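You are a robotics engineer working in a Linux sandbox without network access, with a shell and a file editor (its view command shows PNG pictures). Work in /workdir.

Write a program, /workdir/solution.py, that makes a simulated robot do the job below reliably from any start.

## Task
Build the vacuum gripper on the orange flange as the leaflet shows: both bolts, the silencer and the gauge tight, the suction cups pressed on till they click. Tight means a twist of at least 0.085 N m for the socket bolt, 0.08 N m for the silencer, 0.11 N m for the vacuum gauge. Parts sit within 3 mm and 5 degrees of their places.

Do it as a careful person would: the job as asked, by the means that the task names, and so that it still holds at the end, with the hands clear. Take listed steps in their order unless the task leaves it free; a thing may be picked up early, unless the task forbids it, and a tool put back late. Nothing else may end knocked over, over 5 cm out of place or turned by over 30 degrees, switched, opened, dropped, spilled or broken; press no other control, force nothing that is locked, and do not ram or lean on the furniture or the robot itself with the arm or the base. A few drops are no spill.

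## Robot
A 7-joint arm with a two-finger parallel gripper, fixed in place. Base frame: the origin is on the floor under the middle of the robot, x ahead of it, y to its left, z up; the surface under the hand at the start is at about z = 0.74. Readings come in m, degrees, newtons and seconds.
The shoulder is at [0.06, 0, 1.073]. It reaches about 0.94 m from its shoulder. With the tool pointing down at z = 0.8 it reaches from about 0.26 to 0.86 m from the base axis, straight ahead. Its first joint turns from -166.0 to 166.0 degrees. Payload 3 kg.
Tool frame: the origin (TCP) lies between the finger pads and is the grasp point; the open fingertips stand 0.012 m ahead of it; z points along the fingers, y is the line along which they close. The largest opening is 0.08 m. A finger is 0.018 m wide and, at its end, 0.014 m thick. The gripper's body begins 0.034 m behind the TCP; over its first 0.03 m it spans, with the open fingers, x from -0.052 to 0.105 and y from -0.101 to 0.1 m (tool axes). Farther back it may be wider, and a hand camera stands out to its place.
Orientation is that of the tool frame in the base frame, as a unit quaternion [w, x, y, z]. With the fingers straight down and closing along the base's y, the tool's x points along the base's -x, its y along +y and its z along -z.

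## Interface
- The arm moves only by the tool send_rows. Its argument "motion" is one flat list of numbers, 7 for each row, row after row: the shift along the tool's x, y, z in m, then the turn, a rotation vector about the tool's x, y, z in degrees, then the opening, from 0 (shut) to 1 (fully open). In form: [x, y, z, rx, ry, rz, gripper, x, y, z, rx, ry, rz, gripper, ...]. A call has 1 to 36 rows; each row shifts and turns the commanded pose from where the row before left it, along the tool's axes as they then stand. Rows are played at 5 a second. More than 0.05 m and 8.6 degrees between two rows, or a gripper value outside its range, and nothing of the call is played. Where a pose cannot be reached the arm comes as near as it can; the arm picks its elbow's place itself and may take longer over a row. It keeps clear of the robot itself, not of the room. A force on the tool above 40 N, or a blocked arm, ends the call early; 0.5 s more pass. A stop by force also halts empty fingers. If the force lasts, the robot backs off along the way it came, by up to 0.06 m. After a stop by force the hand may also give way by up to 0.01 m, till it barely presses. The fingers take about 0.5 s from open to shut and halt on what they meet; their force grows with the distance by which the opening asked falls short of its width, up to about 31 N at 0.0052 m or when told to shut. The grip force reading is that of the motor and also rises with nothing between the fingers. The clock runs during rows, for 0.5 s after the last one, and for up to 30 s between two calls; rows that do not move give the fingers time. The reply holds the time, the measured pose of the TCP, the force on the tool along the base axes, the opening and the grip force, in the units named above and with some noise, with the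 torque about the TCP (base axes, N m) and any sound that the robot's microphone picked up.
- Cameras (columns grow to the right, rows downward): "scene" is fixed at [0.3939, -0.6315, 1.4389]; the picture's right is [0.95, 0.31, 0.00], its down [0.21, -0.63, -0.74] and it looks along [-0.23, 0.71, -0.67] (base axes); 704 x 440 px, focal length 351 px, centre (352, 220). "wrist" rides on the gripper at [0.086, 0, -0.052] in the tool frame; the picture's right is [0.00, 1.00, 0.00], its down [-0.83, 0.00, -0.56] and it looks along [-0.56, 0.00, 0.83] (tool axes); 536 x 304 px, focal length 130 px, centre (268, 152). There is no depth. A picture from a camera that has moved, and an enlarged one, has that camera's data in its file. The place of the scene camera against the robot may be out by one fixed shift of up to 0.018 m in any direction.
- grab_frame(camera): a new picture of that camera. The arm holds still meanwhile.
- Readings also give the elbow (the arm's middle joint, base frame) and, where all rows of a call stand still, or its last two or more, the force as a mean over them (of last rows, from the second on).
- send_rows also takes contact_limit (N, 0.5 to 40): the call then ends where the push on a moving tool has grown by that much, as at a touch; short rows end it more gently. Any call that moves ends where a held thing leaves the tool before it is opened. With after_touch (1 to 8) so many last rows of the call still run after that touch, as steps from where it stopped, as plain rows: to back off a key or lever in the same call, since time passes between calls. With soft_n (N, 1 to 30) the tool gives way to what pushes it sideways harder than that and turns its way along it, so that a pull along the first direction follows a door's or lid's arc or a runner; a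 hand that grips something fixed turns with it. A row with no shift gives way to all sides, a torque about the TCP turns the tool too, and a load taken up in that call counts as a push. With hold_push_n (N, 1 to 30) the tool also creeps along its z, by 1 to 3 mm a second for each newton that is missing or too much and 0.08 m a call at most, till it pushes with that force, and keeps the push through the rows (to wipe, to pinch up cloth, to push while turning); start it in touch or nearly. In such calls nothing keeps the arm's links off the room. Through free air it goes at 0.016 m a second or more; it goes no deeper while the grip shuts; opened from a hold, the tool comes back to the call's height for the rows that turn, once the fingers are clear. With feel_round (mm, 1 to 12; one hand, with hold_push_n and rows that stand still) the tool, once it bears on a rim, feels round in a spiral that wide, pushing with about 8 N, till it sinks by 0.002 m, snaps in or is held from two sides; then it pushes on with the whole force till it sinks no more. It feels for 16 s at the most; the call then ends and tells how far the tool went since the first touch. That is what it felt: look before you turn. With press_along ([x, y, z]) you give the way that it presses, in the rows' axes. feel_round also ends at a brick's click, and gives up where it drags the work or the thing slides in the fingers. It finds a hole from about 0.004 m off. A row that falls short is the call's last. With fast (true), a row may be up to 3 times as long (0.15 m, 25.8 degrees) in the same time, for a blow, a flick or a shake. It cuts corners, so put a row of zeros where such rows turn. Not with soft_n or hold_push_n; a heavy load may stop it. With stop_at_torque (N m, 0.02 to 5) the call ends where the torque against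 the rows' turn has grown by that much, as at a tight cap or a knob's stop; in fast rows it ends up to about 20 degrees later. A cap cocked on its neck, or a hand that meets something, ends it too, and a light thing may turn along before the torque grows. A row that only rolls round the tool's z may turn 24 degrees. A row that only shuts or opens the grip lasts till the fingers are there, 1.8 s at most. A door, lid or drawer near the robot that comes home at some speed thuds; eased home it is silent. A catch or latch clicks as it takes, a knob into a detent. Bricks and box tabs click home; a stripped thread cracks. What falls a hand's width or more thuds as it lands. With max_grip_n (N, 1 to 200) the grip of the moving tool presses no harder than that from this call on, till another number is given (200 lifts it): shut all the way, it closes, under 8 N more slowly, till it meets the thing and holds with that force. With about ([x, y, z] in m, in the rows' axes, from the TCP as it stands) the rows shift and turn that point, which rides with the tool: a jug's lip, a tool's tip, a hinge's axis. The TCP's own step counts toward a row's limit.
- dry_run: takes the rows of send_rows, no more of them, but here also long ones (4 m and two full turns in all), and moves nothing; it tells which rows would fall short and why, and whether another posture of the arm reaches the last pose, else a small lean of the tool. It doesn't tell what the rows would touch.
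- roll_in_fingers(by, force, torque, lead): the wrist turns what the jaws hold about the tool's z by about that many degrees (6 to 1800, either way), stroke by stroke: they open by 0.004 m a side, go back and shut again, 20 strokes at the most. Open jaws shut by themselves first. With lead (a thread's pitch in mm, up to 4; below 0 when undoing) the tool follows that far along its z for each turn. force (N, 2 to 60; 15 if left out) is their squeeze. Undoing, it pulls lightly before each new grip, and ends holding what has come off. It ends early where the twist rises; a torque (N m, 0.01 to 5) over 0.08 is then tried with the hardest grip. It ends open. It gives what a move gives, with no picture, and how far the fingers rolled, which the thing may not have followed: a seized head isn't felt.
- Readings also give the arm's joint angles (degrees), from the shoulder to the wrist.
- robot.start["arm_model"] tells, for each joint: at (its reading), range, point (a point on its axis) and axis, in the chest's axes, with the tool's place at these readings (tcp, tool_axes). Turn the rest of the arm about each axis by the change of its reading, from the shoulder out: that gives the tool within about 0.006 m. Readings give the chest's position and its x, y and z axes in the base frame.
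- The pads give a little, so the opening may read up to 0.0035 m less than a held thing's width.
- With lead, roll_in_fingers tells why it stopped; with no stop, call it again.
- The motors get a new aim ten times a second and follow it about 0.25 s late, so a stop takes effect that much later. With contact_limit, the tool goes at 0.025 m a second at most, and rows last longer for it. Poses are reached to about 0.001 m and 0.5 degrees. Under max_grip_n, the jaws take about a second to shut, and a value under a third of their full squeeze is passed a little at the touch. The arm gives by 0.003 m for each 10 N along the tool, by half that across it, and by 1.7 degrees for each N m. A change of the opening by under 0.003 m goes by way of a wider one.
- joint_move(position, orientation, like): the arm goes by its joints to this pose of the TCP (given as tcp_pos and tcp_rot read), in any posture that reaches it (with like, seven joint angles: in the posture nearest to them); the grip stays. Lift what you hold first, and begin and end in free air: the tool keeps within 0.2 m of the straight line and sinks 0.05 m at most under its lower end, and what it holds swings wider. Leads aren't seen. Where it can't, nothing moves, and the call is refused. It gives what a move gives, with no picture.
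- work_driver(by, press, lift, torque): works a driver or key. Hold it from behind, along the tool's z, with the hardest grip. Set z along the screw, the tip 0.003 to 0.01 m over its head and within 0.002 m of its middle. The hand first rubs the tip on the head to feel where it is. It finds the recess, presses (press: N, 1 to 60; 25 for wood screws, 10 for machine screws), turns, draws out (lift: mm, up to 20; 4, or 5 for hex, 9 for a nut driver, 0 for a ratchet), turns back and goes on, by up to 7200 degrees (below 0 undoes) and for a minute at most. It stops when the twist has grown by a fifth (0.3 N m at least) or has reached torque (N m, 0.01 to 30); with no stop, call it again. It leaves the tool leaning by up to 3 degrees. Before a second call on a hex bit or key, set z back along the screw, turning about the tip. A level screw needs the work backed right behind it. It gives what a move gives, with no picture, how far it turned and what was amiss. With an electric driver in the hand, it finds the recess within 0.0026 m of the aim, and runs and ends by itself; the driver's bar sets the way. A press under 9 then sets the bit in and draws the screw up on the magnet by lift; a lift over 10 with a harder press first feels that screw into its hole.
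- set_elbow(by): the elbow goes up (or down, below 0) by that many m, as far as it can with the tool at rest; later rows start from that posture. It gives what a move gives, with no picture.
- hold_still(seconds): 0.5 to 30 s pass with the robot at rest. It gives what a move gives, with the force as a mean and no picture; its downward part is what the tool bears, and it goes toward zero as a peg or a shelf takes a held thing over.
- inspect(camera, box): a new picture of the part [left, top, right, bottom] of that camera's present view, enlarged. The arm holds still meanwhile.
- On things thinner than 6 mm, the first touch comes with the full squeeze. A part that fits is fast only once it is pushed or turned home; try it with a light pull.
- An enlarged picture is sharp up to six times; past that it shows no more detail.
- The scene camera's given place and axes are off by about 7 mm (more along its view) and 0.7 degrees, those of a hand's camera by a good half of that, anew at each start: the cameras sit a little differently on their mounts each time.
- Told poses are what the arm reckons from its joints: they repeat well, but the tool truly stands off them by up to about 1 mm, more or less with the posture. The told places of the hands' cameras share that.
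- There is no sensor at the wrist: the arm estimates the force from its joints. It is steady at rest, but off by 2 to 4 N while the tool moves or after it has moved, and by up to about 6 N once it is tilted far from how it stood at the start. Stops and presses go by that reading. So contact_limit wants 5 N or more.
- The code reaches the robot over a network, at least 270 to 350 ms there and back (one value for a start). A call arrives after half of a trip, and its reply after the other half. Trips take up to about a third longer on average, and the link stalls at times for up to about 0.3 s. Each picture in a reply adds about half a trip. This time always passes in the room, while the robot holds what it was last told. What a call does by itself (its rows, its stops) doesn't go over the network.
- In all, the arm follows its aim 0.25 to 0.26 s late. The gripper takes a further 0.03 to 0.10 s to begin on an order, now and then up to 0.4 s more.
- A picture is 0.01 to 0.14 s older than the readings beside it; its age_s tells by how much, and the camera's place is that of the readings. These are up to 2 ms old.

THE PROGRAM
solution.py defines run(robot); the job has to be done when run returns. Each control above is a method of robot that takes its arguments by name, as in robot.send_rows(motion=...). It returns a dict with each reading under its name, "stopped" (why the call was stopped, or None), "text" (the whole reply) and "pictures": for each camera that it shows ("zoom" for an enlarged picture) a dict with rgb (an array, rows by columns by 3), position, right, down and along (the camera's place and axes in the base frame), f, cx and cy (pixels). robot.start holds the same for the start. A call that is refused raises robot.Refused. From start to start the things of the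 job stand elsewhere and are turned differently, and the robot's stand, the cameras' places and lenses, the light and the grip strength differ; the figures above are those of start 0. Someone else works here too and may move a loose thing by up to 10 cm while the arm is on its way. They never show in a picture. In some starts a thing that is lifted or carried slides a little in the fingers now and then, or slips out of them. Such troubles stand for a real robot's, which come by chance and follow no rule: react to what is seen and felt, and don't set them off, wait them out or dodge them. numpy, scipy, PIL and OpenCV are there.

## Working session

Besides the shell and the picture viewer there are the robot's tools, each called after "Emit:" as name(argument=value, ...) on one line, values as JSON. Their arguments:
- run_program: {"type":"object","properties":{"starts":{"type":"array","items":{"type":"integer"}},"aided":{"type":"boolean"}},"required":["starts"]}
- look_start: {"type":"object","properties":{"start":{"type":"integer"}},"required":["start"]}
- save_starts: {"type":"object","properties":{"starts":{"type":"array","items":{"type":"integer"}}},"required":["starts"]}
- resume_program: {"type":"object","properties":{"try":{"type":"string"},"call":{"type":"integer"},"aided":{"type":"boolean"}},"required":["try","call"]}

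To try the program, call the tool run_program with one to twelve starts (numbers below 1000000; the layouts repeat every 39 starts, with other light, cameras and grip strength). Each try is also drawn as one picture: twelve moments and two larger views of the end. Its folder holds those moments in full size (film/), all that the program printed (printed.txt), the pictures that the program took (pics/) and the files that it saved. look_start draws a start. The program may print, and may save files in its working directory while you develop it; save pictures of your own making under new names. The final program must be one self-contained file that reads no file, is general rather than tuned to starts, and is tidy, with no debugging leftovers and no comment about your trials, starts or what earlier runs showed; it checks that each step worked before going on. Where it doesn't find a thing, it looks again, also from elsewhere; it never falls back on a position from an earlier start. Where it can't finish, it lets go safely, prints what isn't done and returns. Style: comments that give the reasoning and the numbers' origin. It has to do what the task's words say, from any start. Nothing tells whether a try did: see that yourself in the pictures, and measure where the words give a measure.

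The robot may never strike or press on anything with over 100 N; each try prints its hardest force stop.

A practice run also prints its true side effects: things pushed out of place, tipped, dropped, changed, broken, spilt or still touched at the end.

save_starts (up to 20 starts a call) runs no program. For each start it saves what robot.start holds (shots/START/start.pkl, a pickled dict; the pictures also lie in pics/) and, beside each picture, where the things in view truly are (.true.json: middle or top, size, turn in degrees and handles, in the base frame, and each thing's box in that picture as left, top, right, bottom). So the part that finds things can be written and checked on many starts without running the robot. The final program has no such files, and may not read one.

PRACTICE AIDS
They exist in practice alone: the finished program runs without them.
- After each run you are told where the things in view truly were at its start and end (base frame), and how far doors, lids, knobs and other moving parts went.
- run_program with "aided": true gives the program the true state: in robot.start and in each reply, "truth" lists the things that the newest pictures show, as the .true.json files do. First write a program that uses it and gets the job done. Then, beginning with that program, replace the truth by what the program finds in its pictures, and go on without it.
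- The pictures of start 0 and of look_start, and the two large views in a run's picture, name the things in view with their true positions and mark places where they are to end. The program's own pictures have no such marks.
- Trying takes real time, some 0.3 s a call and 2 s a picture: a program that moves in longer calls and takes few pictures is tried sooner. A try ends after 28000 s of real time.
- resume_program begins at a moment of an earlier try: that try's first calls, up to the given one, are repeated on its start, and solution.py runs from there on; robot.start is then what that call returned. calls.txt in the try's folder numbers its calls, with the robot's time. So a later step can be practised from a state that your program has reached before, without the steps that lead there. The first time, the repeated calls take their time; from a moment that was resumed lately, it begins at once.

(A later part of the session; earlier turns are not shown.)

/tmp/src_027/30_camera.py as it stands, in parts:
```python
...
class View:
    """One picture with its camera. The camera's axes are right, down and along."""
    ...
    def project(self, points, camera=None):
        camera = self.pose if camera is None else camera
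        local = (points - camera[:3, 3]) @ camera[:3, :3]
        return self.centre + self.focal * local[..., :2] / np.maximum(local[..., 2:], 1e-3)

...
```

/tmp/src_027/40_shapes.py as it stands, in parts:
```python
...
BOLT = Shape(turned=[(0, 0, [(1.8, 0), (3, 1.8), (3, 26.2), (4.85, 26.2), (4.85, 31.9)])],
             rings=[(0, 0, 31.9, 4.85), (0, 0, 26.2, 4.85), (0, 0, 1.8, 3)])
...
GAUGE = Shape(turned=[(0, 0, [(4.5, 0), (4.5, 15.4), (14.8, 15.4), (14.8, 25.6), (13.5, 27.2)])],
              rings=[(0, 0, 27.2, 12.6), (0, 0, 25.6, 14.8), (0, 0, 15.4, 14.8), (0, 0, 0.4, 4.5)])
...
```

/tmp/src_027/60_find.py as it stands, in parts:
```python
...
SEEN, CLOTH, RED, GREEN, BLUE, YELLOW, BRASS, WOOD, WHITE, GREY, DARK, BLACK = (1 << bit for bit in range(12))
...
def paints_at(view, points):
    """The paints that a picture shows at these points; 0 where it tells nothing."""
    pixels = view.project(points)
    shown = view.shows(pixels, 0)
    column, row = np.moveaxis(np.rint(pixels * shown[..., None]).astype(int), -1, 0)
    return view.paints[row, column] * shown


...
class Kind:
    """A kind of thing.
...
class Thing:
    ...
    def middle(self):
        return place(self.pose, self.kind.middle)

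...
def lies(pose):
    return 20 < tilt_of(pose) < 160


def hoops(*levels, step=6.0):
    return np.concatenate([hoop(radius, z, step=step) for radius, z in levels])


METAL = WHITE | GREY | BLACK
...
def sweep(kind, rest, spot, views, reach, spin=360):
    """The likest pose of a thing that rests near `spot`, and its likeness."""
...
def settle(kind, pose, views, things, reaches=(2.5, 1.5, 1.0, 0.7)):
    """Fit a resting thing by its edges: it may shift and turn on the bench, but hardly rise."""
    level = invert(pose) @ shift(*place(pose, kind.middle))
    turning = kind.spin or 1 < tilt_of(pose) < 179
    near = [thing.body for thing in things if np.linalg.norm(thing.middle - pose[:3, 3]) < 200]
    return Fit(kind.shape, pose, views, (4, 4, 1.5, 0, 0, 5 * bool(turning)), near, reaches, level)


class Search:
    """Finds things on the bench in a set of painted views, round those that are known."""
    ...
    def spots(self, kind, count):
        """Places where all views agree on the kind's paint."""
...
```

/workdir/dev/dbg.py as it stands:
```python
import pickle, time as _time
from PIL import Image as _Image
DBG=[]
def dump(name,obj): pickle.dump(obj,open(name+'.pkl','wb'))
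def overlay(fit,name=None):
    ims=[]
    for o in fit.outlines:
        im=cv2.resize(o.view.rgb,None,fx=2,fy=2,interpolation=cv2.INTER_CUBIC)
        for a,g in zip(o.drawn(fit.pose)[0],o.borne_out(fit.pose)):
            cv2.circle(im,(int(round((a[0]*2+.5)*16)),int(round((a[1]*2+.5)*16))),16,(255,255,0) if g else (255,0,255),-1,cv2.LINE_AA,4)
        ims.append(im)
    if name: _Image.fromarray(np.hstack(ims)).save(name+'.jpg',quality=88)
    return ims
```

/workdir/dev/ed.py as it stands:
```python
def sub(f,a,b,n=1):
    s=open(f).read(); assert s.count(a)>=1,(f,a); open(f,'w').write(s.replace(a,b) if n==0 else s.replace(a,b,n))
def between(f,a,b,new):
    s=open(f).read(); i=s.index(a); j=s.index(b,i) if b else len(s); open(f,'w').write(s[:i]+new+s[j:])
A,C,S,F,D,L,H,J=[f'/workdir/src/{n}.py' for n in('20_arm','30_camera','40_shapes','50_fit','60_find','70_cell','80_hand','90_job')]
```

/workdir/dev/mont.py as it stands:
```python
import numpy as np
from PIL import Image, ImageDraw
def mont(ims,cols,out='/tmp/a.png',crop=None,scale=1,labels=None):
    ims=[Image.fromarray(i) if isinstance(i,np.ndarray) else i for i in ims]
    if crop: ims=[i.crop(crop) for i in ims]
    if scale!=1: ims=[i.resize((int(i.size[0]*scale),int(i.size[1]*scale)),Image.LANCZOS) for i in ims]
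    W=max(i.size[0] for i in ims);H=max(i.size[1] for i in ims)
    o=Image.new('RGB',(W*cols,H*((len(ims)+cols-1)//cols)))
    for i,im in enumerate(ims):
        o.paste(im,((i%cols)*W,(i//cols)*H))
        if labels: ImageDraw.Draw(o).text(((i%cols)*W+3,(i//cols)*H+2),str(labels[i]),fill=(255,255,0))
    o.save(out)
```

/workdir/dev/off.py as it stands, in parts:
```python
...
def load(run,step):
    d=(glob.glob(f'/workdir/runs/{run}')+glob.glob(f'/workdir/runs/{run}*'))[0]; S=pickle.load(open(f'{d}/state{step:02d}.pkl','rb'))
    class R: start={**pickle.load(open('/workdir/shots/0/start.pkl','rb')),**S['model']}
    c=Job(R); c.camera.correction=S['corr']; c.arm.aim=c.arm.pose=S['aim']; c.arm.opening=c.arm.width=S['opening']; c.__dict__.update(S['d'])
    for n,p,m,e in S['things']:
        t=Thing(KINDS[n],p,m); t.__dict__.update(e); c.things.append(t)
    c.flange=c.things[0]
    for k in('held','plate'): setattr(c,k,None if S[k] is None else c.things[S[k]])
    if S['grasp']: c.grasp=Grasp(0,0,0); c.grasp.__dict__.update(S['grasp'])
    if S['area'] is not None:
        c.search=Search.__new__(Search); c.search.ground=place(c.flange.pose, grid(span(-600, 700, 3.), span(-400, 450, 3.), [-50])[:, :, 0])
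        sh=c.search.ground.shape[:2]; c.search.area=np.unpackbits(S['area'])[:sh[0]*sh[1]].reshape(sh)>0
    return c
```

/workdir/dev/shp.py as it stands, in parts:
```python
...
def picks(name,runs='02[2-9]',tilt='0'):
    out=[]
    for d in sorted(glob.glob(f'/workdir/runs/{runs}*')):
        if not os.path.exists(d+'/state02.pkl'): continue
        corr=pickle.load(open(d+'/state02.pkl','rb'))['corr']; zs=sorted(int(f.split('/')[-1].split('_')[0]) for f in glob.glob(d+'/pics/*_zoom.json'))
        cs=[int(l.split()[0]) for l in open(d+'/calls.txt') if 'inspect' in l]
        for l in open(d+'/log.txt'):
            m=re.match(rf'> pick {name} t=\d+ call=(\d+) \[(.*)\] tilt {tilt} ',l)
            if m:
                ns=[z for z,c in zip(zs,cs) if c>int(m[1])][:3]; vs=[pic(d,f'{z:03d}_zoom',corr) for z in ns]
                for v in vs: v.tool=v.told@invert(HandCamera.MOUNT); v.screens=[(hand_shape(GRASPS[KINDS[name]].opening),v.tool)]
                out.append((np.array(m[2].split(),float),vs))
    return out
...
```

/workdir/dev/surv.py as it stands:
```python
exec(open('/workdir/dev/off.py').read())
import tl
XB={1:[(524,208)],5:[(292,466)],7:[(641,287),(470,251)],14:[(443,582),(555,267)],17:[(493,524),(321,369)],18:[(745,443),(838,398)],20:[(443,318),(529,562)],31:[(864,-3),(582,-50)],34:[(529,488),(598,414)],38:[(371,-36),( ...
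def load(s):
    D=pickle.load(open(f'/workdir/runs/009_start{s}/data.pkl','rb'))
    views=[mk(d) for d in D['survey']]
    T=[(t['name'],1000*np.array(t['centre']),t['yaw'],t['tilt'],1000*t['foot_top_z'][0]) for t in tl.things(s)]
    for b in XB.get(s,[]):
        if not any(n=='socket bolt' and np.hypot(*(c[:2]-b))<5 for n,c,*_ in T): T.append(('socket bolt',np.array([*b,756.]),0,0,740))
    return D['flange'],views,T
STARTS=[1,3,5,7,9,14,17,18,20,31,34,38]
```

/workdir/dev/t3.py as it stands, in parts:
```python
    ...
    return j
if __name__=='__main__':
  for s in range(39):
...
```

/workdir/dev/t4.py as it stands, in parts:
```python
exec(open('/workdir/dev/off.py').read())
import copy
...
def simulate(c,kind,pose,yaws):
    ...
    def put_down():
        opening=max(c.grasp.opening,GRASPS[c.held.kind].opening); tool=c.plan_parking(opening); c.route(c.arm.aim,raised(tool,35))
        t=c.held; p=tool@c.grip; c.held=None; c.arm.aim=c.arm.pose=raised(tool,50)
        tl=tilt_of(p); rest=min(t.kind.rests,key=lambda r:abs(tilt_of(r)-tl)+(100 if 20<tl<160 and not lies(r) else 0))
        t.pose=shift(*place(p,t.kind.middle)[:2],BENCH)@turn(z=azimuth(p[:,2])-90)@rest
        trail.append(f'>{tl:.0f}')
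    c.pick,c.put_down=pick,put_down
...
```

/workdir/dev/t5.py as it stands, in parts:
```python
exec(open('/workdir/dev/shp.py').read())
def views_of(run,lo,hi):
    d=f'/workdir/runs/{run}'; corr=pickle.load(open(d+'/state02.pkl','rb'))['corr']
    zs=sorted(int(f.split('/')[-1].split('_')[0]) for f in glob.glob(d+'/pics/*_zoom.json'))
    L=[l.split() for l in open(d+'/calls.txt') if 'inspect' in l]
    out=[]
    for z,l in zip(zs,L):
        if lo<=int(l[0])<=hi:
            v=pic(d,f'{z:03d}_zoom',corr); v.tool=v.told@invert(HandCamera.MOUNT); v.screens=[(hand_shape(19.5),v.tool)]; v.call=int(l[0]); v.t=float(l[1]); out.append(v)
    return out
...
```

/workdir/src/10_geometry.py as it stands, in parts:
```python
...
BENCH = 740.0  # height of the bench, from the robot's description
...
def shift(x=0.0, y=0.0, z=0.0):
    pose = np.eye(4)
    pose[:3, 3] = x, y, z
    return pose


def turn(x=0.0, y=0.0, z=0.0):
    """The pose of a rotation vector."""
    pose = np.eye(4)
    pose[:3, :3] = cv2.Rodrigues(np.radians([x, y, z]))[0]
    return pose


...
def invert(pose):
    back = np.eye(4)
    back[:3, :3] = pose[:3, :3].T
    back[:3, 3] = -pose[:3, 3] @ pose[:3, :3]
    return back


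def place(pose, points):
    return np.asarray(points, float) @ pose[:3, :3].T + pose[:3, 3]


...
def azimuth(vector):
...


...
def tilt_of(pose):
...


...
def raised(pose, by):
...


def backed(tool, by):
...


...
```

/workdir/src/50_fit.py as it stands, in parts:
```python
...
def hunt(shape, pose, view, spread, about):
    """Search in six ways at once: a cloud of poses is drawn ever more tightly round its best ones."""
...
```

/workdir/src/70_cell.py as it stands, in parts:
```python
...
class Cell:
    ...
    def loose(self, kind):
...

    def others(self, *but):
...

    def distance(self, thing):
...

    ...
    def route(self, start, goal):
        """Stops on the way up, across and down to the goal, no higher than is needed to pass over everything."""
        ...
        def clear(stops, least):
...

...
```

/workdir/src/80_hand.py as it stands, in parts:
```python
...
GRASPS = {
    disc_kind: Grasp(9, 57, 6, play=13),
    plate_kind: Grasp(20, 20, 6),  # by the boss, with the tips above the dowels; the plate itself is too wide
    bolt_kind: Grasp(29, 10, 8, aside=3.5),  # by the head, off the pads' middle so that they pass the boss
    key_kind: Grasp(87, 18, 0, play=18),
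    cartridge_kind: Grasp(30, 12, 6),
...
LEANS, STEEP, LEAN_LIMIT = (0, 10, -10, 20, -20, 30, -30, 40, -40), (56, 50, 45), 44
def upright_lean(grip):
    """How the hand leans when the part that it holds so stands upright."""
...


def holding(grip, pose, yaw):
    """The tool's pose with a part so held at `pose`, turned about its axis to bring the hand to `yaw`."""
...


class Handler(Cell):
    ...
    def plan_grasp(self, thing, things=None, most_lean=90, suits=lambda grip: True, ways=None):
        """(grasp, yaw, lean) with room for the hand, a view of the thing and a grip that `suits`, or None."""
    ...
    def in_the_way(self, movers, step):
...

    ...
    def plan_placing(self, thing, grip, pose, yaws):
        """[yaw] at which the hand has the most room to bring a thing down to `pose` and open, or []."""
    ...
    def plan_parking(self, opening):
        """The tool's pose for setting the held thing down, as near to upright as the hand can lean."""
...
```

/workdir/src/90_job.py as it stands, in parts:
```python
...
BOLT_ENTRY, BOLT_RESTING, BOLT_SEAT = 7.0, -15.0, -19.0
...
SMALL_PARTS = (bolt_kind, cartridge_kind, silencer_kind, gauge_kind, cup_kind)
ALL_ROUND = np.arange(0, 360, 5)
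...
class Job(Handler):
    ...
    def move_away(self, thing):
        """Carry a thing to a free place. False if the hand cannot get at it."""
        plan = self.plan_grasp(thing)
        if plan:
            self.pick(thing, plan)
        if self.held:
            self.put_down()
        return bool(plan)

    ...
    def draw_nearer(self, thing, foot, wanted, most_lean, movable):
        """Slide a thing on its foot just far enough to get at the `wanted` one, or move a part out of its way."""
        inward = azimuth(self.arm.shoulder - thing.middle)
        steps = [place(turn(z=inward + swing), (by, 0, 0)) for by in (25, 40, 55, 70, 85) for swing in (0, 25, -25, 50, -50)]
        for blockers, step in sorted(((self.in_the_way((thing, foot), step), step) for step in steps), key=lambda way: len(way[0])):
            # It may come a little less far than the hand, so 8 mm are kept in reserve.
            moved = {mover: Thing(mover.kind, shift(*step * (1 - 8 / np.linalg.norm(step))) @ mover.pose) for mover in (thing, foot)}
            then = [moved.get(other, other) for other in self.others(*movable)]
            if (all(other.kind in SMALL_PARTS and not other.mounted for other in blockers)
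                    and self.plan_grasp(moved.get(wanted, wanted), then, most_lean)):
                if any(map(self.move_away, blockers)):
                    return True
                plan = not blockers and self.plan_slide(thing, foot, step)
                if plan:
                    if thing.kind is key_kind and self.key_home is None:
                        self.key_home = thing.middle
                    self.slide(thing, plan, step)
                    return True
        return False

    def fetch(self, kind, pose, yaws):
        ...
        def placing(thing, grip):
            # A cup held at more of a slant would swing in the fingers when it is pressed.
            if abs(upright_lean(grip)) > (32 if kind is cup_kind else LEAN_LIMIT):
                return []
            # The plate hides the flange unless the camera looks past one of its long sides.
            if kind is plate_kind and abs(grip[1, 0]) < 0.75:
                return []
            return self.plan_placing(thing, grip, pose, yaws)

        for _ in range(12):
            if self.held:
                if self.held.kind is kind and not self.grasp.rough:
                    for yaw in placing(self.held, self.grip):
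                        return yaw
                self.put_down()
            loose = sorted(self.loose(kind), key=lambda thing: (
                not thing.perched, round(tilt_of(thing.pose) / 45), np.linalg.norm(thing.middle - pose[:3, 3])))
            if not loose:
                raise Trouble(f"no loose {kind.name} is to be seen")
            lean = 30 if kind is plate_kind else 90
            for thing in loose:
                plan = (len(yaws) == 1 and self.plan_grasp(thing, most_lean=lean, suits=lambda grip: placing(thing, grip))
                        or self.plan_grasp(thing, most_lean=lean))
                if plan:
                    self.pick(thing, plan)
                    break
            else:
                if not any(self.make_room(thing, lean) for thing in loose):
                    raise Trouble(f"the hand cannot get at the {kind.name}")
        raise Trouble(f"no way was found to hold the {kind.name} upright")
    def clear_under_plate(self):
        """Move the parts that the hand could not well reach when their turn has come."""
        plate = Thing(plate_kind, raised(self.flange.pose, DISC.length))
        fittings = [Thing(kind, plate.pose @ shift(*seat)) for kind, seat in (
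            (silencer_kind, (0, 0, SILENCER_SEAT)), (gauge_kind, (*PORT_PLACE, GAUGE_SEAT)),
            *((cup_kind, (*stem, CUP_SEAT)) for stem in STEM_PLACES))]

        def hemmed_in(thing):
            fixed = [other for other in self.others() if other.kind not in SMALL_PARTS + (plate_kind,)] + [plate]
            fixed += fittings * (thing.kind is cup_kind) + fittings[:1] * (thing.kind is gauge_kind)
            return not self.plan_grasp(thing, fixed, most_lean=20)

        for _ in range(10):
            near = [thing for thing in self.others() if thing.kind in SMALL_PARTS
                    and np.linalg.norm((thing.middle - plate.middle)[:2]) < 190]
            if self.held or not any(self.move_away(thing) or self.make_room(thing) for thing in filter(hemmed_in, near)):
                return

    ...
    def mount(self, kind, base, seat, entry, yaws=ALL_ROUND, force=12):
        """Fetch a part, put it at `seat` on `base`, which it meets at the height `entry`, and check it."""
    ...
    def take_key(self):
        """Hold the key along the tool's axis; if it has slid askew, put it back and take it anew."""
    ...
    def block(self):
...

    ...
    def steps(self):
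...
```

View /tmp/a.png

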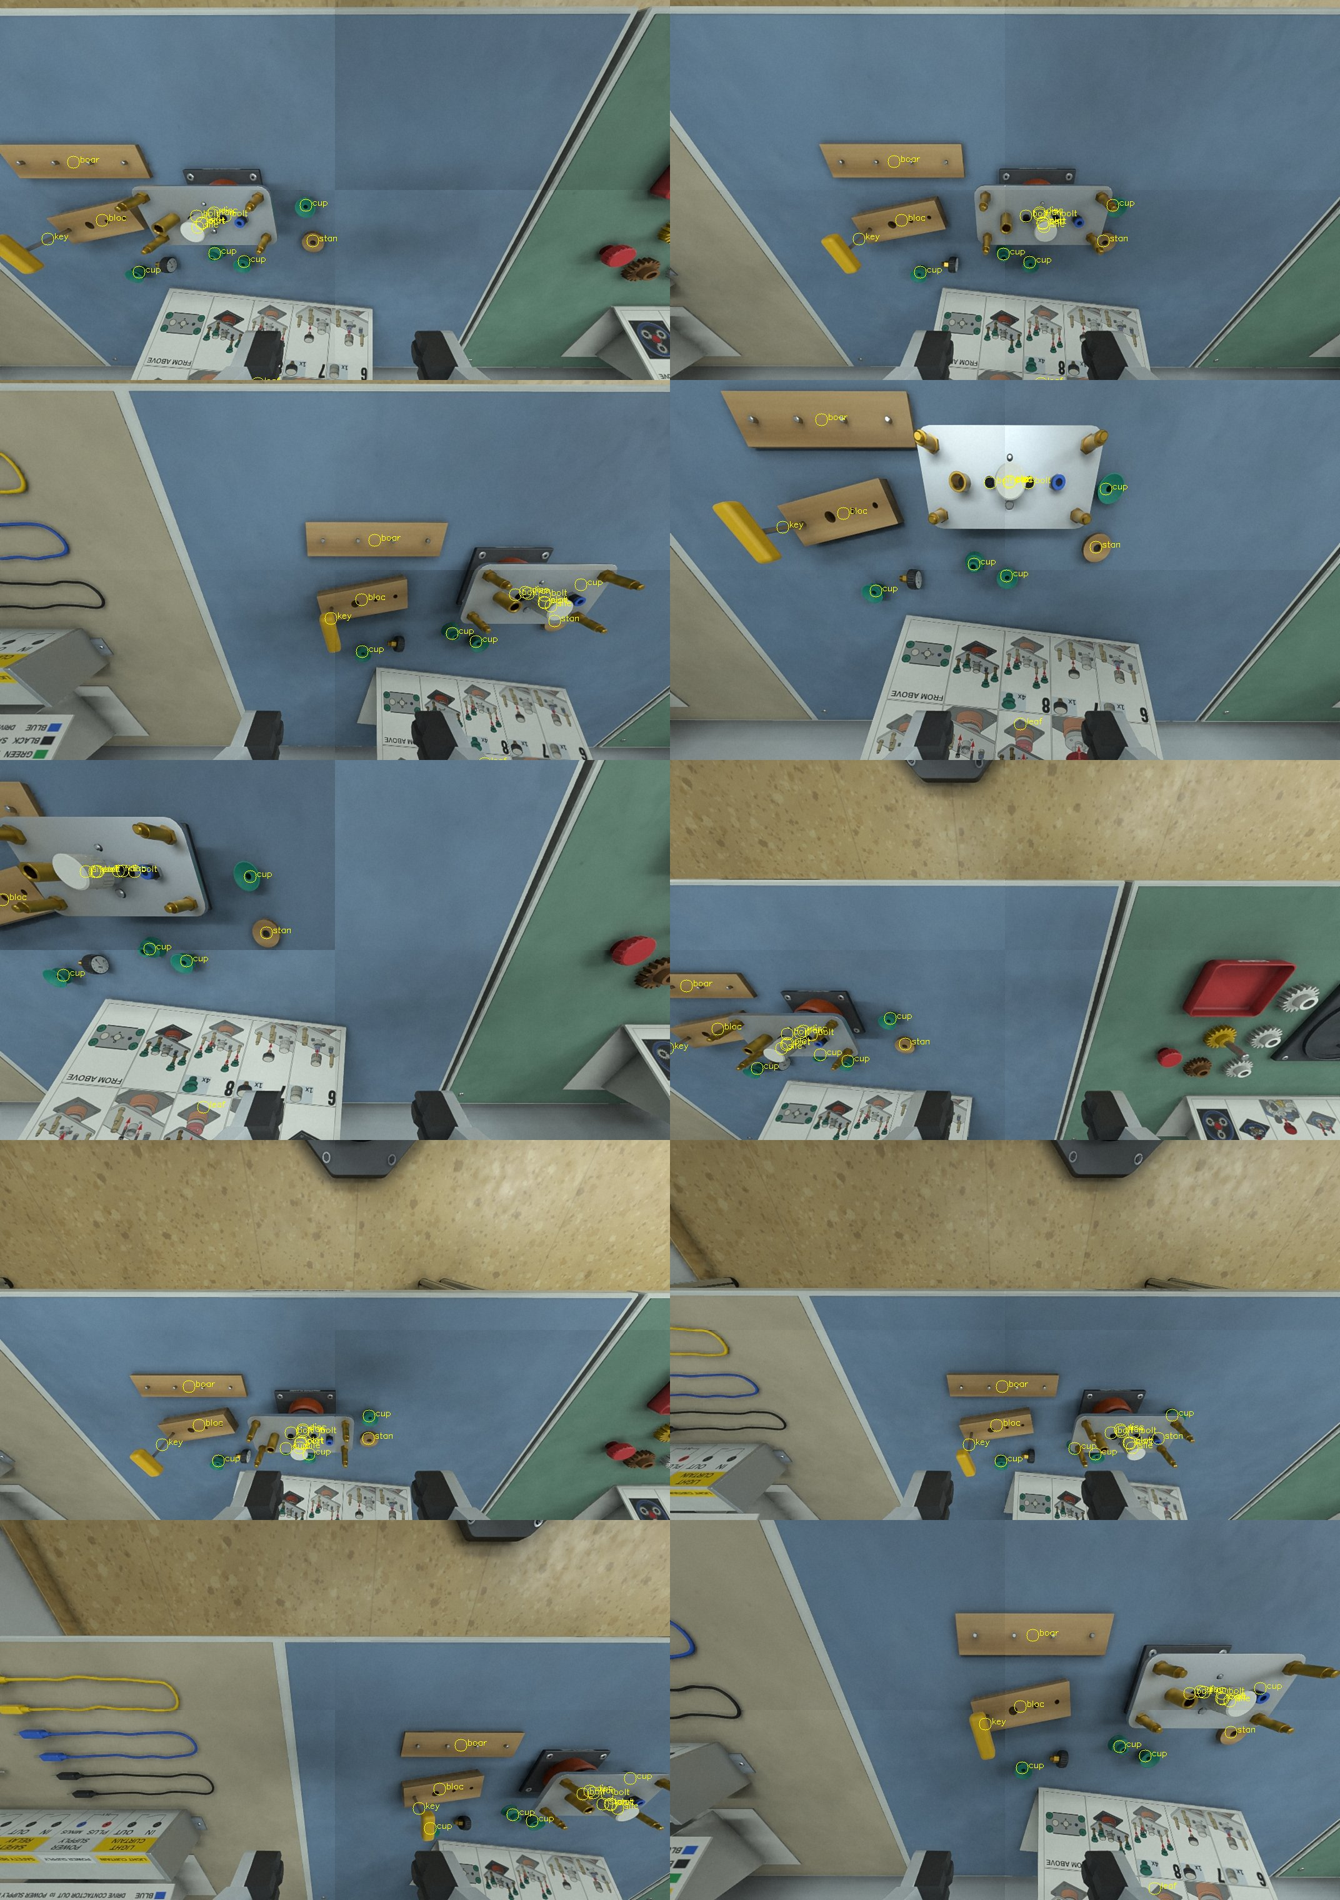

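```bash
cd /workdir; cat > dev/sv.py <<'E'
exec(open('/workdir/dev/shp.py').read())
def surveys(run):
    """All surveys of a run as lists of mosaic pictures."""
    d=f'/workdir/runs/{run}'
    zs=sorted(int(f.split('/')[-1].split('_')[0]) for f in glob.glob(d+'/pics/*_zoom.json'))
    cs=[int(l.split()[0]) for l in open(d+'/calls.txt') if 'inspect' in l]
    groups=[];i=0;last=-99
    while i<len(cs)-3:
        if cs[i+3]==cs[i]+3 and len({round(json.load(open(f'{d}/pics/{z:03d}_zoom.json'))['f']) for z in zs[i:i+4]})==1:
            if cs[i]-last>7: groups.append([])
            groups[-1].append(zs[i:i+4]); last=cs[i]+3; i+=4
        else: i+=1
    return d,groups
def mosaic(d,ns,corr):
    j=json.load(open(f'{d}/pics/{ns[0]:03d}_zoom.json')); p={k:np.array(v) if isinstance(v,list) else v for k,v in j.items()}
    T=[np.array(Image.open(f'{d}/pics/{n:03d}_zoom.png').convert('RGB')) for n in ns]
    p['rgb']=np.vstack([np.hstack(T[:2]),np.hstack(T[2:])]); return View(p,corr)
def replay(run,step,k,n=None):
    c=load(run,step); d,G=surveys(run); views=[mosaic(d,ns,c.camera.correction) for ns in G[k][:n]]
    it=iter(views); c.arm.width=60
    c.travel=lambda tool:None; c.untwist=lambda:None
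    def nxt():
        return next(it)
    c.camera.mosaic=nxt
    return c,views
E
cat > /tmp/k.py <<'E'
exec(open('/workdir/dev/sv.py').read())
d,G=surveys('027_start14'); print([len(g) for g in G])
for n in (4,10):
  c,views=replay('027_start14',11,1,n)
  S=Search([c.paint(v) for v in views],c.bench,[t for t in c.things if t.kind is not gauge_kind])
  k=gauge_kind
  for spot in S.spots(k,4):
    for rest in k.rests:
        pose,l=sweep(k,rest,shift(*spot),S.views,12)
        if l>.2:
            f=settle(k,pose,S.views,S.things)
            per=[]
            for paint,points in k.patches:
                seen=np.concatenate([paints_at(v,place(pose,points)) for v in S.views]); per.append(round((seen&paint>0).sum()/max((seen>0).sum(),1),2))
            print(n,spot.round(),round(tilt_of(rest)),round(l,2),round(f.support,2),per)
p=np.array([767,369,755.]); ims=[]
for v in views[:6]:
    x,y=v.project(p).astype(int); ims.append(cv2.resize(v.rgb[y-30:y+30,x-30:x+30],None,fx=4,fy=4))
Image.fromarray(np.hstack(ims)).save('/tmp/a.png')
E
python3 /tmp/k.py
```

```text
[4, 50]
4 [764. 372. 740.] 0 0.29 0.54 [np.float64(0.57), np.float64(0.41), np.float64(0.08)]
4 [764. 372. 740.] 180 0.31 0.49 [np.float64(0.69), np.float64(0.65), np.float64(0.05)]
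4 [764. 372. 740.] 90 0.43 0.73 [np.float64(0.62), np.float64(0.65), np.float64(0.19)]
4 [764. 372. 740.] 55 0.39 0.36 [np.float64(0.67), np.float64(0.53), np.float64(0.16)]
4 [1158.  330.  740.] 180 0.21 0.21 [np.float64(0.51), np.float64(0.0), np.float64(0.58)]
4 [1158.  330.  740.] 55 0.23 0.18 [np.float64(0.5), np.float64(0.0), np.float64(0.81)]
4 [1175.  347.  740.] 180 0.21 0.13 [np.float64(0.49), np.float64(0.0), np.float64(0.54)]
4 [1175.  347.  740.] 55 0.23 0.15 [np.float64(0.5), np.float64(0.0), np.float64(0.79)]
4 [1131.  302.  740.] 180 0.2 0.16 [np.float64(0.51), np.float64(0.0), np.float64(0.58)]
4 [1131.  302.  740.] 55 0.23 0.22 [np.float64(0.5), np.float64(0.0), np.float64(0.79)]
10 [762. 370. 740.] 0 0.26 0.4 [np.float64(0.51), np.float64(0.39), np.float64(0.08)]
10 [762. 370. 740.] 180 0.26 0.39 [np.float64(0.5), np.float64(0.54), np.float64(0.05)]
10 [762. 370. 740.] 90 0.4 0.71 [np.float64(0.67), np.float64(0.7), np.float64(0.13)]
10 [762. 370. 740.] 55 0.35 0.43 [np.float64(0.69), np.float64(0.69), np.float64(0.08)]
10 [661. 382. 740.] 0 0.45 0.24 [np.float64(0.98), np.float64(0.91), np.float64(0.0)]
10 [661. 382. 740.] 180 0.39 0.21 [np.float64(0.88), np.float64(0.93), np.float64(0.0)]
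10 [661. 382. 740.] 90 0.74 0.23 [np.float64(0.95), np.float64(1.0), np.float64(0.0)]
10 [661. 382. 740.] 55 0.74 0.28 [np.float64(1.0), np.float64(0.97), np.float64(0.0)]
10 [957. 501. 740.] 0 0.46 0.19 [np.float64(0.68), np.float64(0.19), np.float64(0.69)]
10 [957. 501. 740.] 180 0.53 0.2 [np.float64(0.75), np.float64(0.2), np.float64(0.88)]
10 [957. 501. 740.] 90 0.64 0.18 [np.float64(0.91), np.float64(0.41), np.float64(0.77)]
10 [957. 501. 740.] 55 0.69 0.18 [np.float64(0.93), np.float64(1.0), np.float64(0.0)]
10 [521. 462. 740.] 0 0.25 0.07 [np.float64(0.54), np.float64(0.62), np.float64(0.0)]
10 [521. 462. 740.] 180 0.26 0.36 [np.float64(0.59), np.float64(0.44), np.float64(0.0)]
10 [521. 462. 740.] 90 0.33 0.24 [np.float64(0.46), np.float64(0.44), np.float64(0.0)]
10 [521. 462. 740.] 55 0.38 0.27 [np.float64(0.44), np.float64(0.47), np.float64(0.0)]
```

View /tmp/a.png

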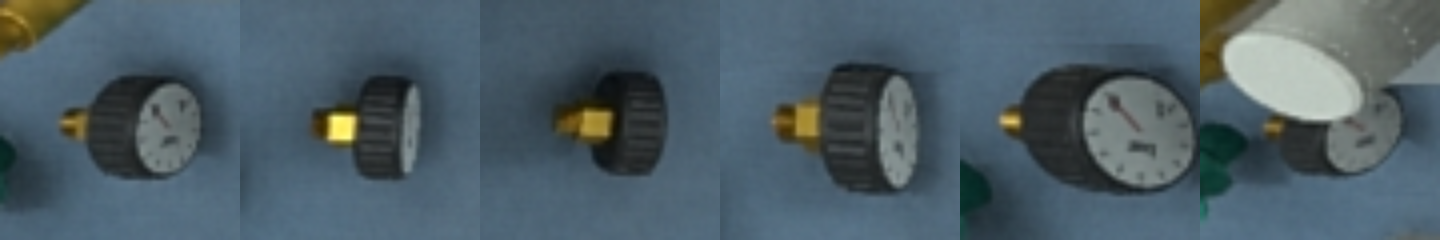

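```bash
cd /workdir; cat > /tmp/e.py <<'E'
exec(open('/workdir/dev/ed.py').read())
between(D,'gauge_kind = ','silencer_kind','''# A dial that stands on edge is in shade and looks grey; where it faces away, the brass stub shows instead.
gauge_kind = Kind("vacuum gauge", GAUGE, [(METAL | DARK, hoops((5, 27), (10, 27), (13, 17), (13, 22))),
                                          (DARK, hoops((14.2, 18), (14.2, 25))),
                                          (GREY | BRASS, hoops((6, 27), (10.5, 27), (3, 2), (3, 6), (3, 10)))],
                  METAL | BRASS | WOOD, (0, 180, 90, 55))
''')
E
python3 /tmp/e.py; python3 /tmp/k.py | grep -v " 0\.[0-3][0-9]* \[" ; cat dev/t1.py; cat > /tmp/k2.py <<'E'
exec(open('/workdir/dev/sv.py').read())
for d in sorted(glob.glob('/workdir/runs/02[67]_*')):
  run=d.split('/')[-1]
  if not os.path.exists(d+'/state02.pkl'): continue
  c,views=replay(run,2,0,4); k=gauge_kind; true=c.loose(k)[0]
  S=Search([c.paint(v) for v in views],c.bench,[t for t in c.things if t.kind not in (gauge_kind,silencer_kind,cartridge_kind,bolt_kind)])
  out=[]
  for spot in S.spots(k,4):
    for rest in k.rests:
        pose,l=sweep(k,rest,shift(*spot),S.views,12)
        if l>.45:
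            f=settle(k,pose,S.views,S.things); m=l*(.3+f.support)*(1 if tilt_of(rest)<1 else .9)
            out.append((round(m,2),round(tilt_of(rest)),round(np.linalg.norm(place(f.pose,k.middle)-true.middle))))
  print(run,*[f'{a}/{b}/{c_}' for a,b,c_ in sorted(out)[::-1][:5]],flush=True)
E
python3 /tmp/k2.py
```

```text
[4, 50]
4 [764. 376. 740.] 0 0.58 0.57 [np.float64(0.76), np.float64(0.45), np.float64(0.6)]
4 [764. 376. 740.] 180 0.68 0.51 [np.float64(0.85), np.float64(0.75), np.float64(0.51)]
4 [764. 376. 740.] 90 0.84 0.82 [np.float64(0.97), np.float64(0.81), np.float64(0.79)]
4 [764. 376. 740.] 55 0.77 0.6 [np.float64(0.92), np.float64(0.74), np.float64(0.72)]
10 [762. 374. 740.] 180 0.63 0.45 [np.float64(0.83), np.float64(0.68), np.float64(0.46)]
10 [762. 374. 740.] 90 0.81 0.75 [np.float64(0.97), np.float64(0.77), np.float64(0.73)]
10 [762. 374. 740.] 55 0.77 0.54 [np.float64(0.91), np.float64(0.74), np.float64(0.7)]
exec(open('/workdir/dev/surv.py').read())
for s in [int(a) for a in sys.argv[1:]] or STARTS:
    F,views,T=load(s); t0=time.time()
    v=views[1]; px=v.project(place(F,grid(span(-200,300,10),span(-200,150,10),[-50])[:,:,0]))
    cloth=np.median(v.sample(tints(v),px)[v.shows(px)],0)
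    for v in views:
        sort_paints(v,cloth); wipe(v,Shape(slabs=finger_slabs(80)),v.told@invert(HandCamera.MOUNT))
    S=Search(views,F,[Thing(flange_kind,F)])
    pose,l=sweep(leaflet_kind,turn(x=-34),F@shift(0,220,-50),views,100,60)
    out=[]
    S.add(Thing(leaflet_kind,pose))
    for kind,n in INVENTORY:
        S.find(kind,n)
        got=[t for t in S.things if t.kind is kind]
        if kind is block_kind and got:
            p0=got[0].pose; S.find_key(got[0],True); p1=got[0].pose; S.find_key(got[0],False); out.append(f'held:{gap(p1,got[0].pose)[1]:.0f}')
            got+=[t for t in S.things if t.kind is key_kind]
        txt=''
        for t in got:
            c=[(np.linalg.norm(c[:2]-t.middle[:2]),tilt,yaw) for nm,c,yaw,tilt,z in T if nm==t.kind.name]
            d,tilt,yaw=min(c) if c else (0,0,0)
            bad=d>2.5 or abs(tilt-tilt_of(t.pose))>5 or (kind.spin and abs(wrap((azimuth(t.pose[:,0])-yaw)*4))>8)
            txt+=f" {getattr(t,'merit',0):.2f}"+(f"!!({d:.0f},{tilt_of(t.pose):.0f},{azimuth(t.pose[:,0])-yaw:.0f})" if bad else '')
        out.append(kind.name.split()[-1][:4]+txt+(' MISSING' if len(got)<n else ''))
    print(s,f'{time.time()-t0:.0f}s',' | '.join(out))
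026_start1 0.91/0/0 0.51/180/5 0.45/55/9 0.43/90/3 0.37/180/380
026_start10 0.75/0/0 0.53/55/6 0.52/90/7 0.51/180/3 0.44/0/314
026_start11 0.84/0/0 0.47/180/156 0.46/90/155 0.45/180/2 0.44/90/4
026_start12 0.77/0/0 0.49/180/3 0.48/55/6 0.45/90/3 0.45/0/188
026_start13 0.75/0/0 0.6/55/6 0.56/180/5 0.54/90/7 0.4/180/131
026_start14 0.73/0/0 0.51/55/6 0.5/180/4 0.49/0/217 0.43/180/216
026_start15 0.74/0/0 0.54/55/6 0.52/180/3 0.5/90/6 0.24/55/654
026_start4 0.87/0/0 0.57/55/8 0.54/90/222 0.49/180/5 0.49/90/5
026_start5 0.72/0/0 0.58/55/6 0.54/90/7 0.53/180/4 0.51/90/230
026_start6 0.86/0/0 0.45/55/9 0.44/90/4 0.43/180/1 0.41/180/212
026_start7 0.8/0/0 0.56/55/6 0.52/180/3 0.49/90/6 0.33/180/269
026_start8 0.8/0/0 0.53/55/6 0.51/180/2 0.45/90/4 0.41/180/124
027_start1 0.9/0/0 0.48/180/5 0.41/90/2 0.4/55/4 0.37/180/380
027_start11 0.91/0/0 0.49/0/170 0.46/180/154 0.44/90/154 0.44/90/4
027_start13 0.73/0/0 0.55/90/8 0.54/180/6 0.54/55/6 0.39/180/131
027_start14 0.74/0/0 0.58/55/6 0.53/0/218 0.5/180/4 0.44/180/217
027_start16 0.74/0/0 0.53/180/2 0.52/55/5 0.43/90/5 0.33/180/259
027_start17 0.72/0/0 0.58/55/6 0.54/90/8 0.52/180/3 0.4/180/209
027_start18 0.79/0/0 0.45/55/8 0.42/180/4 0.41/90/2 0.25/90/674
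027_start27 0.8/0/0 0.5/180/4 0.48/90/5 0.48/55/8 0.44/180/70
027_start3 0.97/0/0 0.45/180/2 0.44/55/9 0.41/90/6 0.36/180/171
027_start4 0.86/0/0 0.57/55/8 0.52/90/222 0.5/90/6 0.48/180/5
027_start5 0.73/0/0 0.58/55/6 0.56/180/6 0.56/90/7 0.44/90/231
027_start9 0.86/0/0 0.46/90/1 0.43/180/3 0.41/180/277 0.41/55/3
```

```bash
cd /workdir; cat > dev/sim.py <<'E'
exec(open('/workdir/dev/off.py').read())
def fake(c):
    """Replace motion by pose bookkeeping."""
    trail=[]; nm=lambda t:t.kind.name.split()[-1][:4]
    def pick(thing,plan):
        g,yaw,lean=plan; tool=g.tool(thing.pose,yaw,lean); c.arm.opening=c.arm.width=g.opening
        c.route(c.arm.aim,backed(tool,60))
        c.held,c.grip,c.grasp,c.lean=thing,invert(tool)@thing.pose,g,lean; c.first_grip=c.grip
        c.arm.aim=c.arm.pose=raised(tool,35); c.arm.opening=c.arm.width=g.width
        trail.append(f"{nm(thing)}"+(f"^{tilt_of(thing.pose):.0f}" if tilt_of(thing.pose)>5 else '')+(f"/{lean}" if lean else '')+'R'*g.rough)
    def put_down():
        opening=max(c.grasp.opening,GRASPS[c.held.kind].opening); tool=c.plan_parking(opening); c.route(c.arm.aim,raised(tool,35))
        t=c.held; p=tool@c.grip; c.held=None; c.arm.aim=c.arm.pose=raised(tool,50)
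        tl=tilt_of(p); rest=min(t.kind.rests,key=lambda r:abs(tilt_of(r)-tl)+(100 if 20<tl<160 and not lies(r) else 0))
        t.pose=shift(*place(p,t.kind.middle)[:2],BENCH)@turn(z=azimuth(p[:,2])-90)@rest
        trail.append(f'>{tl:.0f}')
    def slide(thing,plan,step):
        for t in [thing]+c.loose(block_kind)*(thing.kind is key_kind): t.pose=shift(*step)@t.pose
        trail.append(f'SLIDE {nm(thing)} {np.linalg.norm(step):.0f}/{plan[2]}')
    def insert(base,seat,entry,yaw,force):
        tool=holding(c.grip,base.pose@seat,yaw); c.route(c.arm.aim,raised(tool,entry+55)); c.arm.aim=c.arm.pose=tool
    def let_go(opening=None):
        t=c.held; t.pose=c.arm.pose@c.grip; c.held=None; return t
    def withdraw(by): c.arm.aim=c.arm.pose=raised(c.arm.aim,by)
    def tighten(x,y):
        c.take_key(); head=shift(x,y,BOLT_RESTING+BOLT.length)
        assert c.plan_placing(c.held,c.grip,raised(c.plate.pose@head,5),ALL_ROUND)
    def screw(kind,x,y,entry,resting,*a): c.mount(kind,c.plate,shift(x,y,resting),entry)
    c.pick,c.put_down,c.slide,c.insert,c.let_go,c.withdraw,c.tighten_bolt,c.screw_on=pick,put_down,slide,insert,let_go,withdraw,tighten,screw
    c.confirm=c.check_grip=lambda *a:None
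    c.key_home=None
    return trail
def whole(c,first=2):
    trail=fake(c); t0=time.time()
    for name,step,given in list(c.steps())[first:]:
        try: step(*given)
        except Trouble as e: trail.append(f'FAIL {name}: {e}'); break
    return ' '.join(trail)+f' {time.time()-t0:.0f}s'
if __name__=='__main__':
    for run in sys.argv[1:]: print(run,whole(load(run,2)),flush=True)
E
python3 dev/sim.py 027_start18 027_start4 027_start27 027_start9 027_start11 026_start6
```

```text
027_start18 disc cup >0 plat/10 bolt/10 SLIDE key 25/0 FAIL putting in bolt 2: the hand cannot get at the socket bolt 123s
027_start4 disc cup >0 sile >0 cart >0 plat bolt bolt SLIDE key 55/-20 key cart sile gaug cup cup cup cup/10 SLIDE key 55/-20 33s
027_start27 disc plat/10 bolt/20 >0 bolt bolt SLIDE key 40/10 key cart sile gaug/10 cup cup cup/10 cup SLIDE key 40/10 26s
027_start9 disc SLIDE plat 25/10 plat/30 bolt/10 bolt key cart sile gaug cup cup cup >0 cup >0 cup >0 cup >0 cup >0 cup >0 cup >0 cup >0 cup >0 cup >0 cup >0 cup FAIL suction cup 3: no way was found to hold the suction cup upright 63s
027_start11 disc plat bolt bolt/30 >0 bolt key cart/-30 sile/-10 gaug cup/10 cup cup cup 20s
026_start6 disc plat bolt bolt key cart/20 sile gaug cup/10 cup/-10 cup cup^180/56 >92 cup^79/56 13s
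```

```bash
cd /workdir
cat > /tmp/k.py <<'E'
__name__='x'
exec(open('/workdir/dev/sim.py').read())
c=load('027_start18',5); trail=fake(c)
b=c.loose(bolt_kind)[0]; key=c.loose(key_kind)[0]; B=c.block()
print('bolt',b.middle,c.distance(b),'key',key.middle,azimuth(key.pose[:,0]))
for o in c.others(b):
    if np.linalg.norm(o.middle-b.middle)<260: print(o.kind.name,o.middle.round(),round(c.distance(o)),round(np.linalg.norm(o.middle-b.middle)))
small=[o for o in c.others(b) if o.kind in SMALL_PARTS and not o.mounted]
P=lambda p:p and (p[1].round(),p[2],p[0].depth)
print('no key',P(c.plan_grasp(b,c.others(key))),'no key no small',P(c.plan_grasp(b,c.others(key,*small))))
for o in small: print(o.kind.name,round(c.distance(o)),P(c.plan_grasp(o)),P(c.plan_grasp(o,c.others(key))))
inward=azimuth(c.arm.shoulder-key.middle)
for by in (17,32,47,62,77):
  for swing in (0,25,-25,50,-50):
    step=place(turn(z=inward+swing),(by,0,0)); moved={m:Thing(m.kind,shift(*step)@m.pose) for m in (key,B)}
    bl=c.in_the_way((key,B),step*(by+8)/by)
    if not bl: print(by,swing,P(c.plan_grasp(b,[moved.get(o,o) for o in c.others(*small)])),P(c.plan_grasp(b,[moved.get(o,o) for o in c.others()])))
    else: print(by,swing,[o.kind.name for o in bl])
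E
python3 /tmp/k.py
```

```text
bolt [838.2  399.18 755.89] 874.4244545654377 key [770.82 327.54 793.33] -52.759935507577914
drilled block [741. 367. 751.] 773 103
hex key [771. 328. 793.] 782 105
peg board [682. 280. 749.] 682 196
suction cup [770. 153. 753.] 726 256
silencer [800. 456. 754.] 869 68
ejector cartridge [820. 246. 758.] 799 154
socket bolt [593. 447. 805.] 695 255
no key (np.float64(27.0), 30, 7) no key no small (np.float64(27.0), 30, 7)
suction cup 580 (np.float64(-71.0), 0, -2) (np.float64(-71.0), 0, -2)
suction cup 726 (np.float64(-118.0), 0, -2) (np.float64(-118.0), 0, -2)
suction cup 565 (np.float64(-105.0), 0, -2) (np.float64(-105.0), 0, -2)
suction cup 595 (np.float64(-116.0), 0, -2) (np.float64(-116.0), 0, -2)
vacuum gauge 540 (np.float64(-99.0), 0, 7) (np.float64(-99.0), 0, 7)
silencer 869 None None
ejector cartridge 799 (np.float64(-62.0), 10, 6) (np.float64(-62.0), 10, 6)
17 0 (np.float64(17.0), 30, 9) (np.float64(17.0), 30, 9)
17 25 (np.float64(27.0), 30, 8) (np.float64(27.0), 30, 8)
17 -25 None None
17 50 (np.float64(27.0), 30, 9) (np.float64(27.0), 30, 9)
17 -50 None None
32 0 None None
32 25 (np.float64(17.0), 30, 8) (np.float64(17.0), 30, 8)
32 -25 None None
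32 50 (np.float64(27.0), 30, 7) (np.float64(27.0), 30, 7)
32 -50 None None
47 0 ['peg board']
47 25 ['peg board']
47 -25 None None
47 50 ['peg board']
47 -50 ['flange']
62 0 ['peg board']
62 25 ['peg board']
62 -25 ['flange', 'peg board']
62 50 ['peg board']
62 -50 ['flange']
77 0 ['peg board']
77 25 ['peg board']
77 -25 ['flange', 'peg board']
77 50 ['peg board']
77 -50 ['flange']
```

```bash
cd /workdir; cat > /tmp/e.py <<'E'
exec(open('/workdir/dev/ed.py').read())
sub(J,'''            return self.plan_placing(thing, grip, pose, yaws)

        for _ in range(12):
''','''            return self.plan_placing(thing, grip, pose, yaws)

        def suits(grip):
            # A round part is held alike from all sides, which saves most of the reckoning.
            alike = tuple(np.round(grip[:3, 2:] if len(yaws) > 1 else grip, 2).flat)
            if alike not in tried:
                tried[alike] = placing(thing, grip)
            return tried[alike]

        for _ in range(12):
''')
sub(J,'''            lean = 30 if kind is plate_kind else 90
            for thing in loose:
''','''            lean, tried = 30 if kind is plate_kind else 90, {}
            for thing in loose:
''')
between(J,'''                plan = (len(yaws) == 1 and''','''                if plan:
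                    self.pick(thing, plan)
                    break''','''                plan = self.plan_grasp(thing, most_lean=lean, suits=suits) or self.plan_grasp(thing, most_lean=lean)
''')
sub(J,'''[:2]) < 190]''','''[:2]) < 300]''')
between(J,'''        for blockers, step in sorted(''','''                if any(map(self.move_away, blockers))''','''
        def helps(step):
            moved = {mover: Thing(mover.kind, shift(*step) @ mover.pose) for mover in (thing, foot)}
            then = [moved.get(other, other) for other in self.others(*movable)]
            return self.plan_grasp(moved.get(wanted, wanted), then, most_lean)

        ways = [(self.in_the_way((thing, foot), step), step) for step in steps]
        for blockers, step in sorted(ways, key=lambda way: len(way[0])):
            # It may come a little less far than the hand, so 8 mm are kept in reserve.
            if (all(other.kind in SMALL_PARTS and not other.mounted for other in blockers)
                    and helps(step) and helps(step * (1 - 8 / np.linalg.norm(step)))):
''')
E
python3 /tmp/e.py; (python3 dev/sim.py 027_start18 027_start9 027_start4 027_start27 027_start11 026_start6 027_start1 027_start3 027_start5 022_start2 > /tmp/s1.txt &  python3 dev/sim.py 022_start0 026_start7 026_start8 026_start10 026_start12 027_start13 027_start14 026_start15 027_start16 027_start17 > /tmp/s2.txt; wait); cat /tmp/s1.txt /tmp/s2.txt
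```

```text
Still running in the background as job /tmp/bash_jobs.1000/7c47b8660fb3 (pid 7128).
```

```bash
cat /tmp/s1.txt /tmp/s2.txt; top -bn1 | head -12; nproc
```

```text
027_start18 disc cup >0 sile/30 >0 SLIDE key 25/0 bolt/30 >0 plat/10 bolt/10 bolt key cart/10 sile gaug cup cup cup cup SLIDE key 25/0 93s
027_start9 disc SLIDE plat 25/10 plat/30 bolt/10 bolt key cart sile gaug cup cup cup/10 cup 60s
027_start4 disc cup >0 sile >0 cart >0 plat bolt bolt SLIDE key 55/-20 key cart sile gaug cup cup cup cup/10 SLIDE key 55/-20 32s
027_start27 disc plat/10 bolt/20 bolt SLIDE key 40/10 key cart sile gaug/10 cup cup cup/10 cup SLIDE key 40/10 25s
027_start11 disc plat bolt bolt/30 >0 bolt key cart/-30 sile/-10 gaug cup/10 cup cup cup 32s
026_start6 disc plat bolt bolt key cart/20 sile gaug cup/10 cup/-10 cup cup^180/56 >92 cup^79/56 20s
027_start1 disc cup >0 plat bolt bolt key cart sile/10 gaug cup/20 cup/10 cup cup 21s
022_start0 disc plat bolt bolt key cart sile/20 gaug cup/-10 cup cup cup 16s
026_start7 disc cup >0 plat/20 bolt bolt key cart sile/10 gaug cup cup cup cup 16s
026_start8 disc plat bolt bolt key cart sile gaug/10 cup cup cup cup 8s
026_start10 disc plat bolt bolt key cart/10 sile gaug cup/-10 cup cup cup 12s
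026_start12 disc plat bolt bolt/20 key cart sile gaug cup cup cup cup 10s
027_start13 disc cup >0 plat bolt bolt key cart sile gaug/10 cup/-10 cup/10 cup cup/10 20s
027_start14 disc plat bolt bolt key cart sile/-10 gaug cup cup/10 cup/-20 cup^180/-10 >180 cup^180/56 >92 cup^79/56 25s
026_start15 disc plat/30 bolt/10 bolt key cart sile gaug cup cup/-10 cup cup 15s
027_start16 disc plat bolt bolt/10 key cart sile gaug cup cup cup cup 8s
027_start17 disc plat bolt/10 bolt key cart sile gaug cup cup cup cup^180/-10 >180 cup^180/56 >92 cup^79/56 17s
top - 00:42:03 up  6:02,  0 users,  load average: 1.07, 1.06, 0.79
Tasks: 83 total, 2 running, 81 sleep, 0 d-sleep, 0 stopped, 0 zombie
%Cpu(s): 50.0 us,  0.0 sy,  0.0 ni, 50.0 id,  0.0 wa,  0.0 hi,  0.0 si,  0.0 st 
MiB Mem :   3984.7 total,   3485.6 free,    455.7 used,    286.7 buff/cache     
MiB Swap:      0.0 total,      0.0 free,      0.0 used.   3529.0 avail Mem 

  PID USER      PR  NI    VIRT    RES    SHR S  %CPU  %MEM     TIME+ COMMAND
 7133 agent     20   0  538016 144556  49476 R  98.8   3.5   9:43.64 python3.13
    1 root      10 -10   67016  14288  10128 S   0.0   0.4   1:38.24 process_a+
    2 root      20   0       0      0      0 S   0.0   0.0   0:00.00 kthreadd
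    3 root      20   0       0      0      0 S   0.0   0.0   0:00.00 pool_work+
    4 root       0 -20       0      0      0 I   0.0   0.0   0:00.00 kworker/R+
2
```

```bash
cd /workdir; kill -- -$(cat /tmp/bash_jobs.1000/7c47b8660fb3/pid); cat > /tmp/k.py <<'E'
__name__='x'
import faulthandler; faulthandler.dump_traceback_later(70,exit=True)
exec(open('/workdir/dev/sim.py').read())
c=load('027_start3',2); trail=fake(c)
for t in c.things: print(t.kind.name,(invert(c.flange.pose)@t.pose)[:3,3].round(),round(c.distance(t)),round(tilt_of(t.pose)))
for name,step,given in list(c.steps())[2:]:
    t0=time.time(); step(*given); print(name,trail,round(time.time()-t0),flush=True); trail.clear()
E
timeout 100 python3 /tmp/k.py 2>&1 | tail -45
```

```text
flange [0. 0. 0.] 593 0
leaflet [-80. 230. -50.] 917 34
drilled block [201.  97. -50.] 712 0
hex key [251.  97. -45.] 726 0
peg board [200. -55. -48.] 566 0
gripper plate [-207.  -30.  -50.] 608 0
adapter disc [  8. 143. -50.] 735 0
gauge stand [-122.  119.  -50.] 726 0
suction cup [ 49.  76. -49.] 669 0
suction cup [-99. 183. -24.] 785 180
suction cup [ 39. -88. -50.] 505 0
suction cup [ 282. -158.  -51.] 506 0
vacuum gauge [ 141. -130.  -50.] 477 0
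silencer [230.  14. -50.] 641 0
ejector cartridge [133.   4. -50.] 606 0
socket bolt [ 129. -175.  -50.] 431 0
socket bolt [  -3. -142.  -50.] 451 0
the adapter disc ['disc'] 0
the gripper plate ['plat'] 5
putting in bolt 1 ['bolt'] 0
putting in bolt 2 ['bolt'] 0
tightening bolt 1 ['key'] 0
tightening bolt 2 [] 0
putting the key back [] 0
the ejector cartridge ['cart'] 1
the silencer ['sile'] 1
the vacuum gauge ['gaug'] 1
suction cup 1 ['cup/-10'] 4
suction cup 2 ['cup/-10'] 4
suction cup 3 ['cup'] 1
Timeout (0:01:10)!
Thread 0x00007f0f0392b780 (most recent call first):
  File "<string>", line 1000 in room
  File "<string>", line 1422 in <genexpr>
  File "<string>", line 1422 in plan_placing
  File "<string>", line 1612 in placing
  File "<string>", line 1618 in suits
  File "<string>", line 1268 in plan_grasp
  File "<string>", line 1633 in fetch
  File "<string>", line 1725 in mount
  File "<string>", line 1867 in press_cup
  File "/tmp/k.py", line 7 in <module>
```

```bash
cd /workdir; cat > /tmp/e.py <<'E'
exec(open('/workdir/dev/ed.py').read())
sub(J,'''            if abs(upright_lean(grip)) > (32 if kind is cup_kind else LEAN_LIMIT):
''','''            if abs(upright_lean(grip)) > (32 if kind is cup_kind else LEAN_LIMIT) or abs(grip[1, 2]) > 0.1:
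''')
E
python3 /tmp/e.py;  timeout 200 python3 /tmp/k.py 2>&1 | tail -12
```

```text
putting in bolt 2 ['bolt'] 0
tightening bolt 1 ['key'] 0
tightening bolt 2 [] 0
putting the key back [] 0
the ejector cartridge ['cart'] 1
the silencer ['sile'] 1
the vacuum gauge ['gaug'] 0
suction cup 1 ['cup/-10'] 4
suction cup 2 ['cup/-10'] 4
suction cup 3 ['cup'] 1
suction cup 4 ['cup^180/50', '>100', 'cup^79/45', '>0', 'cup'] 11
putting the block back [] 0
```

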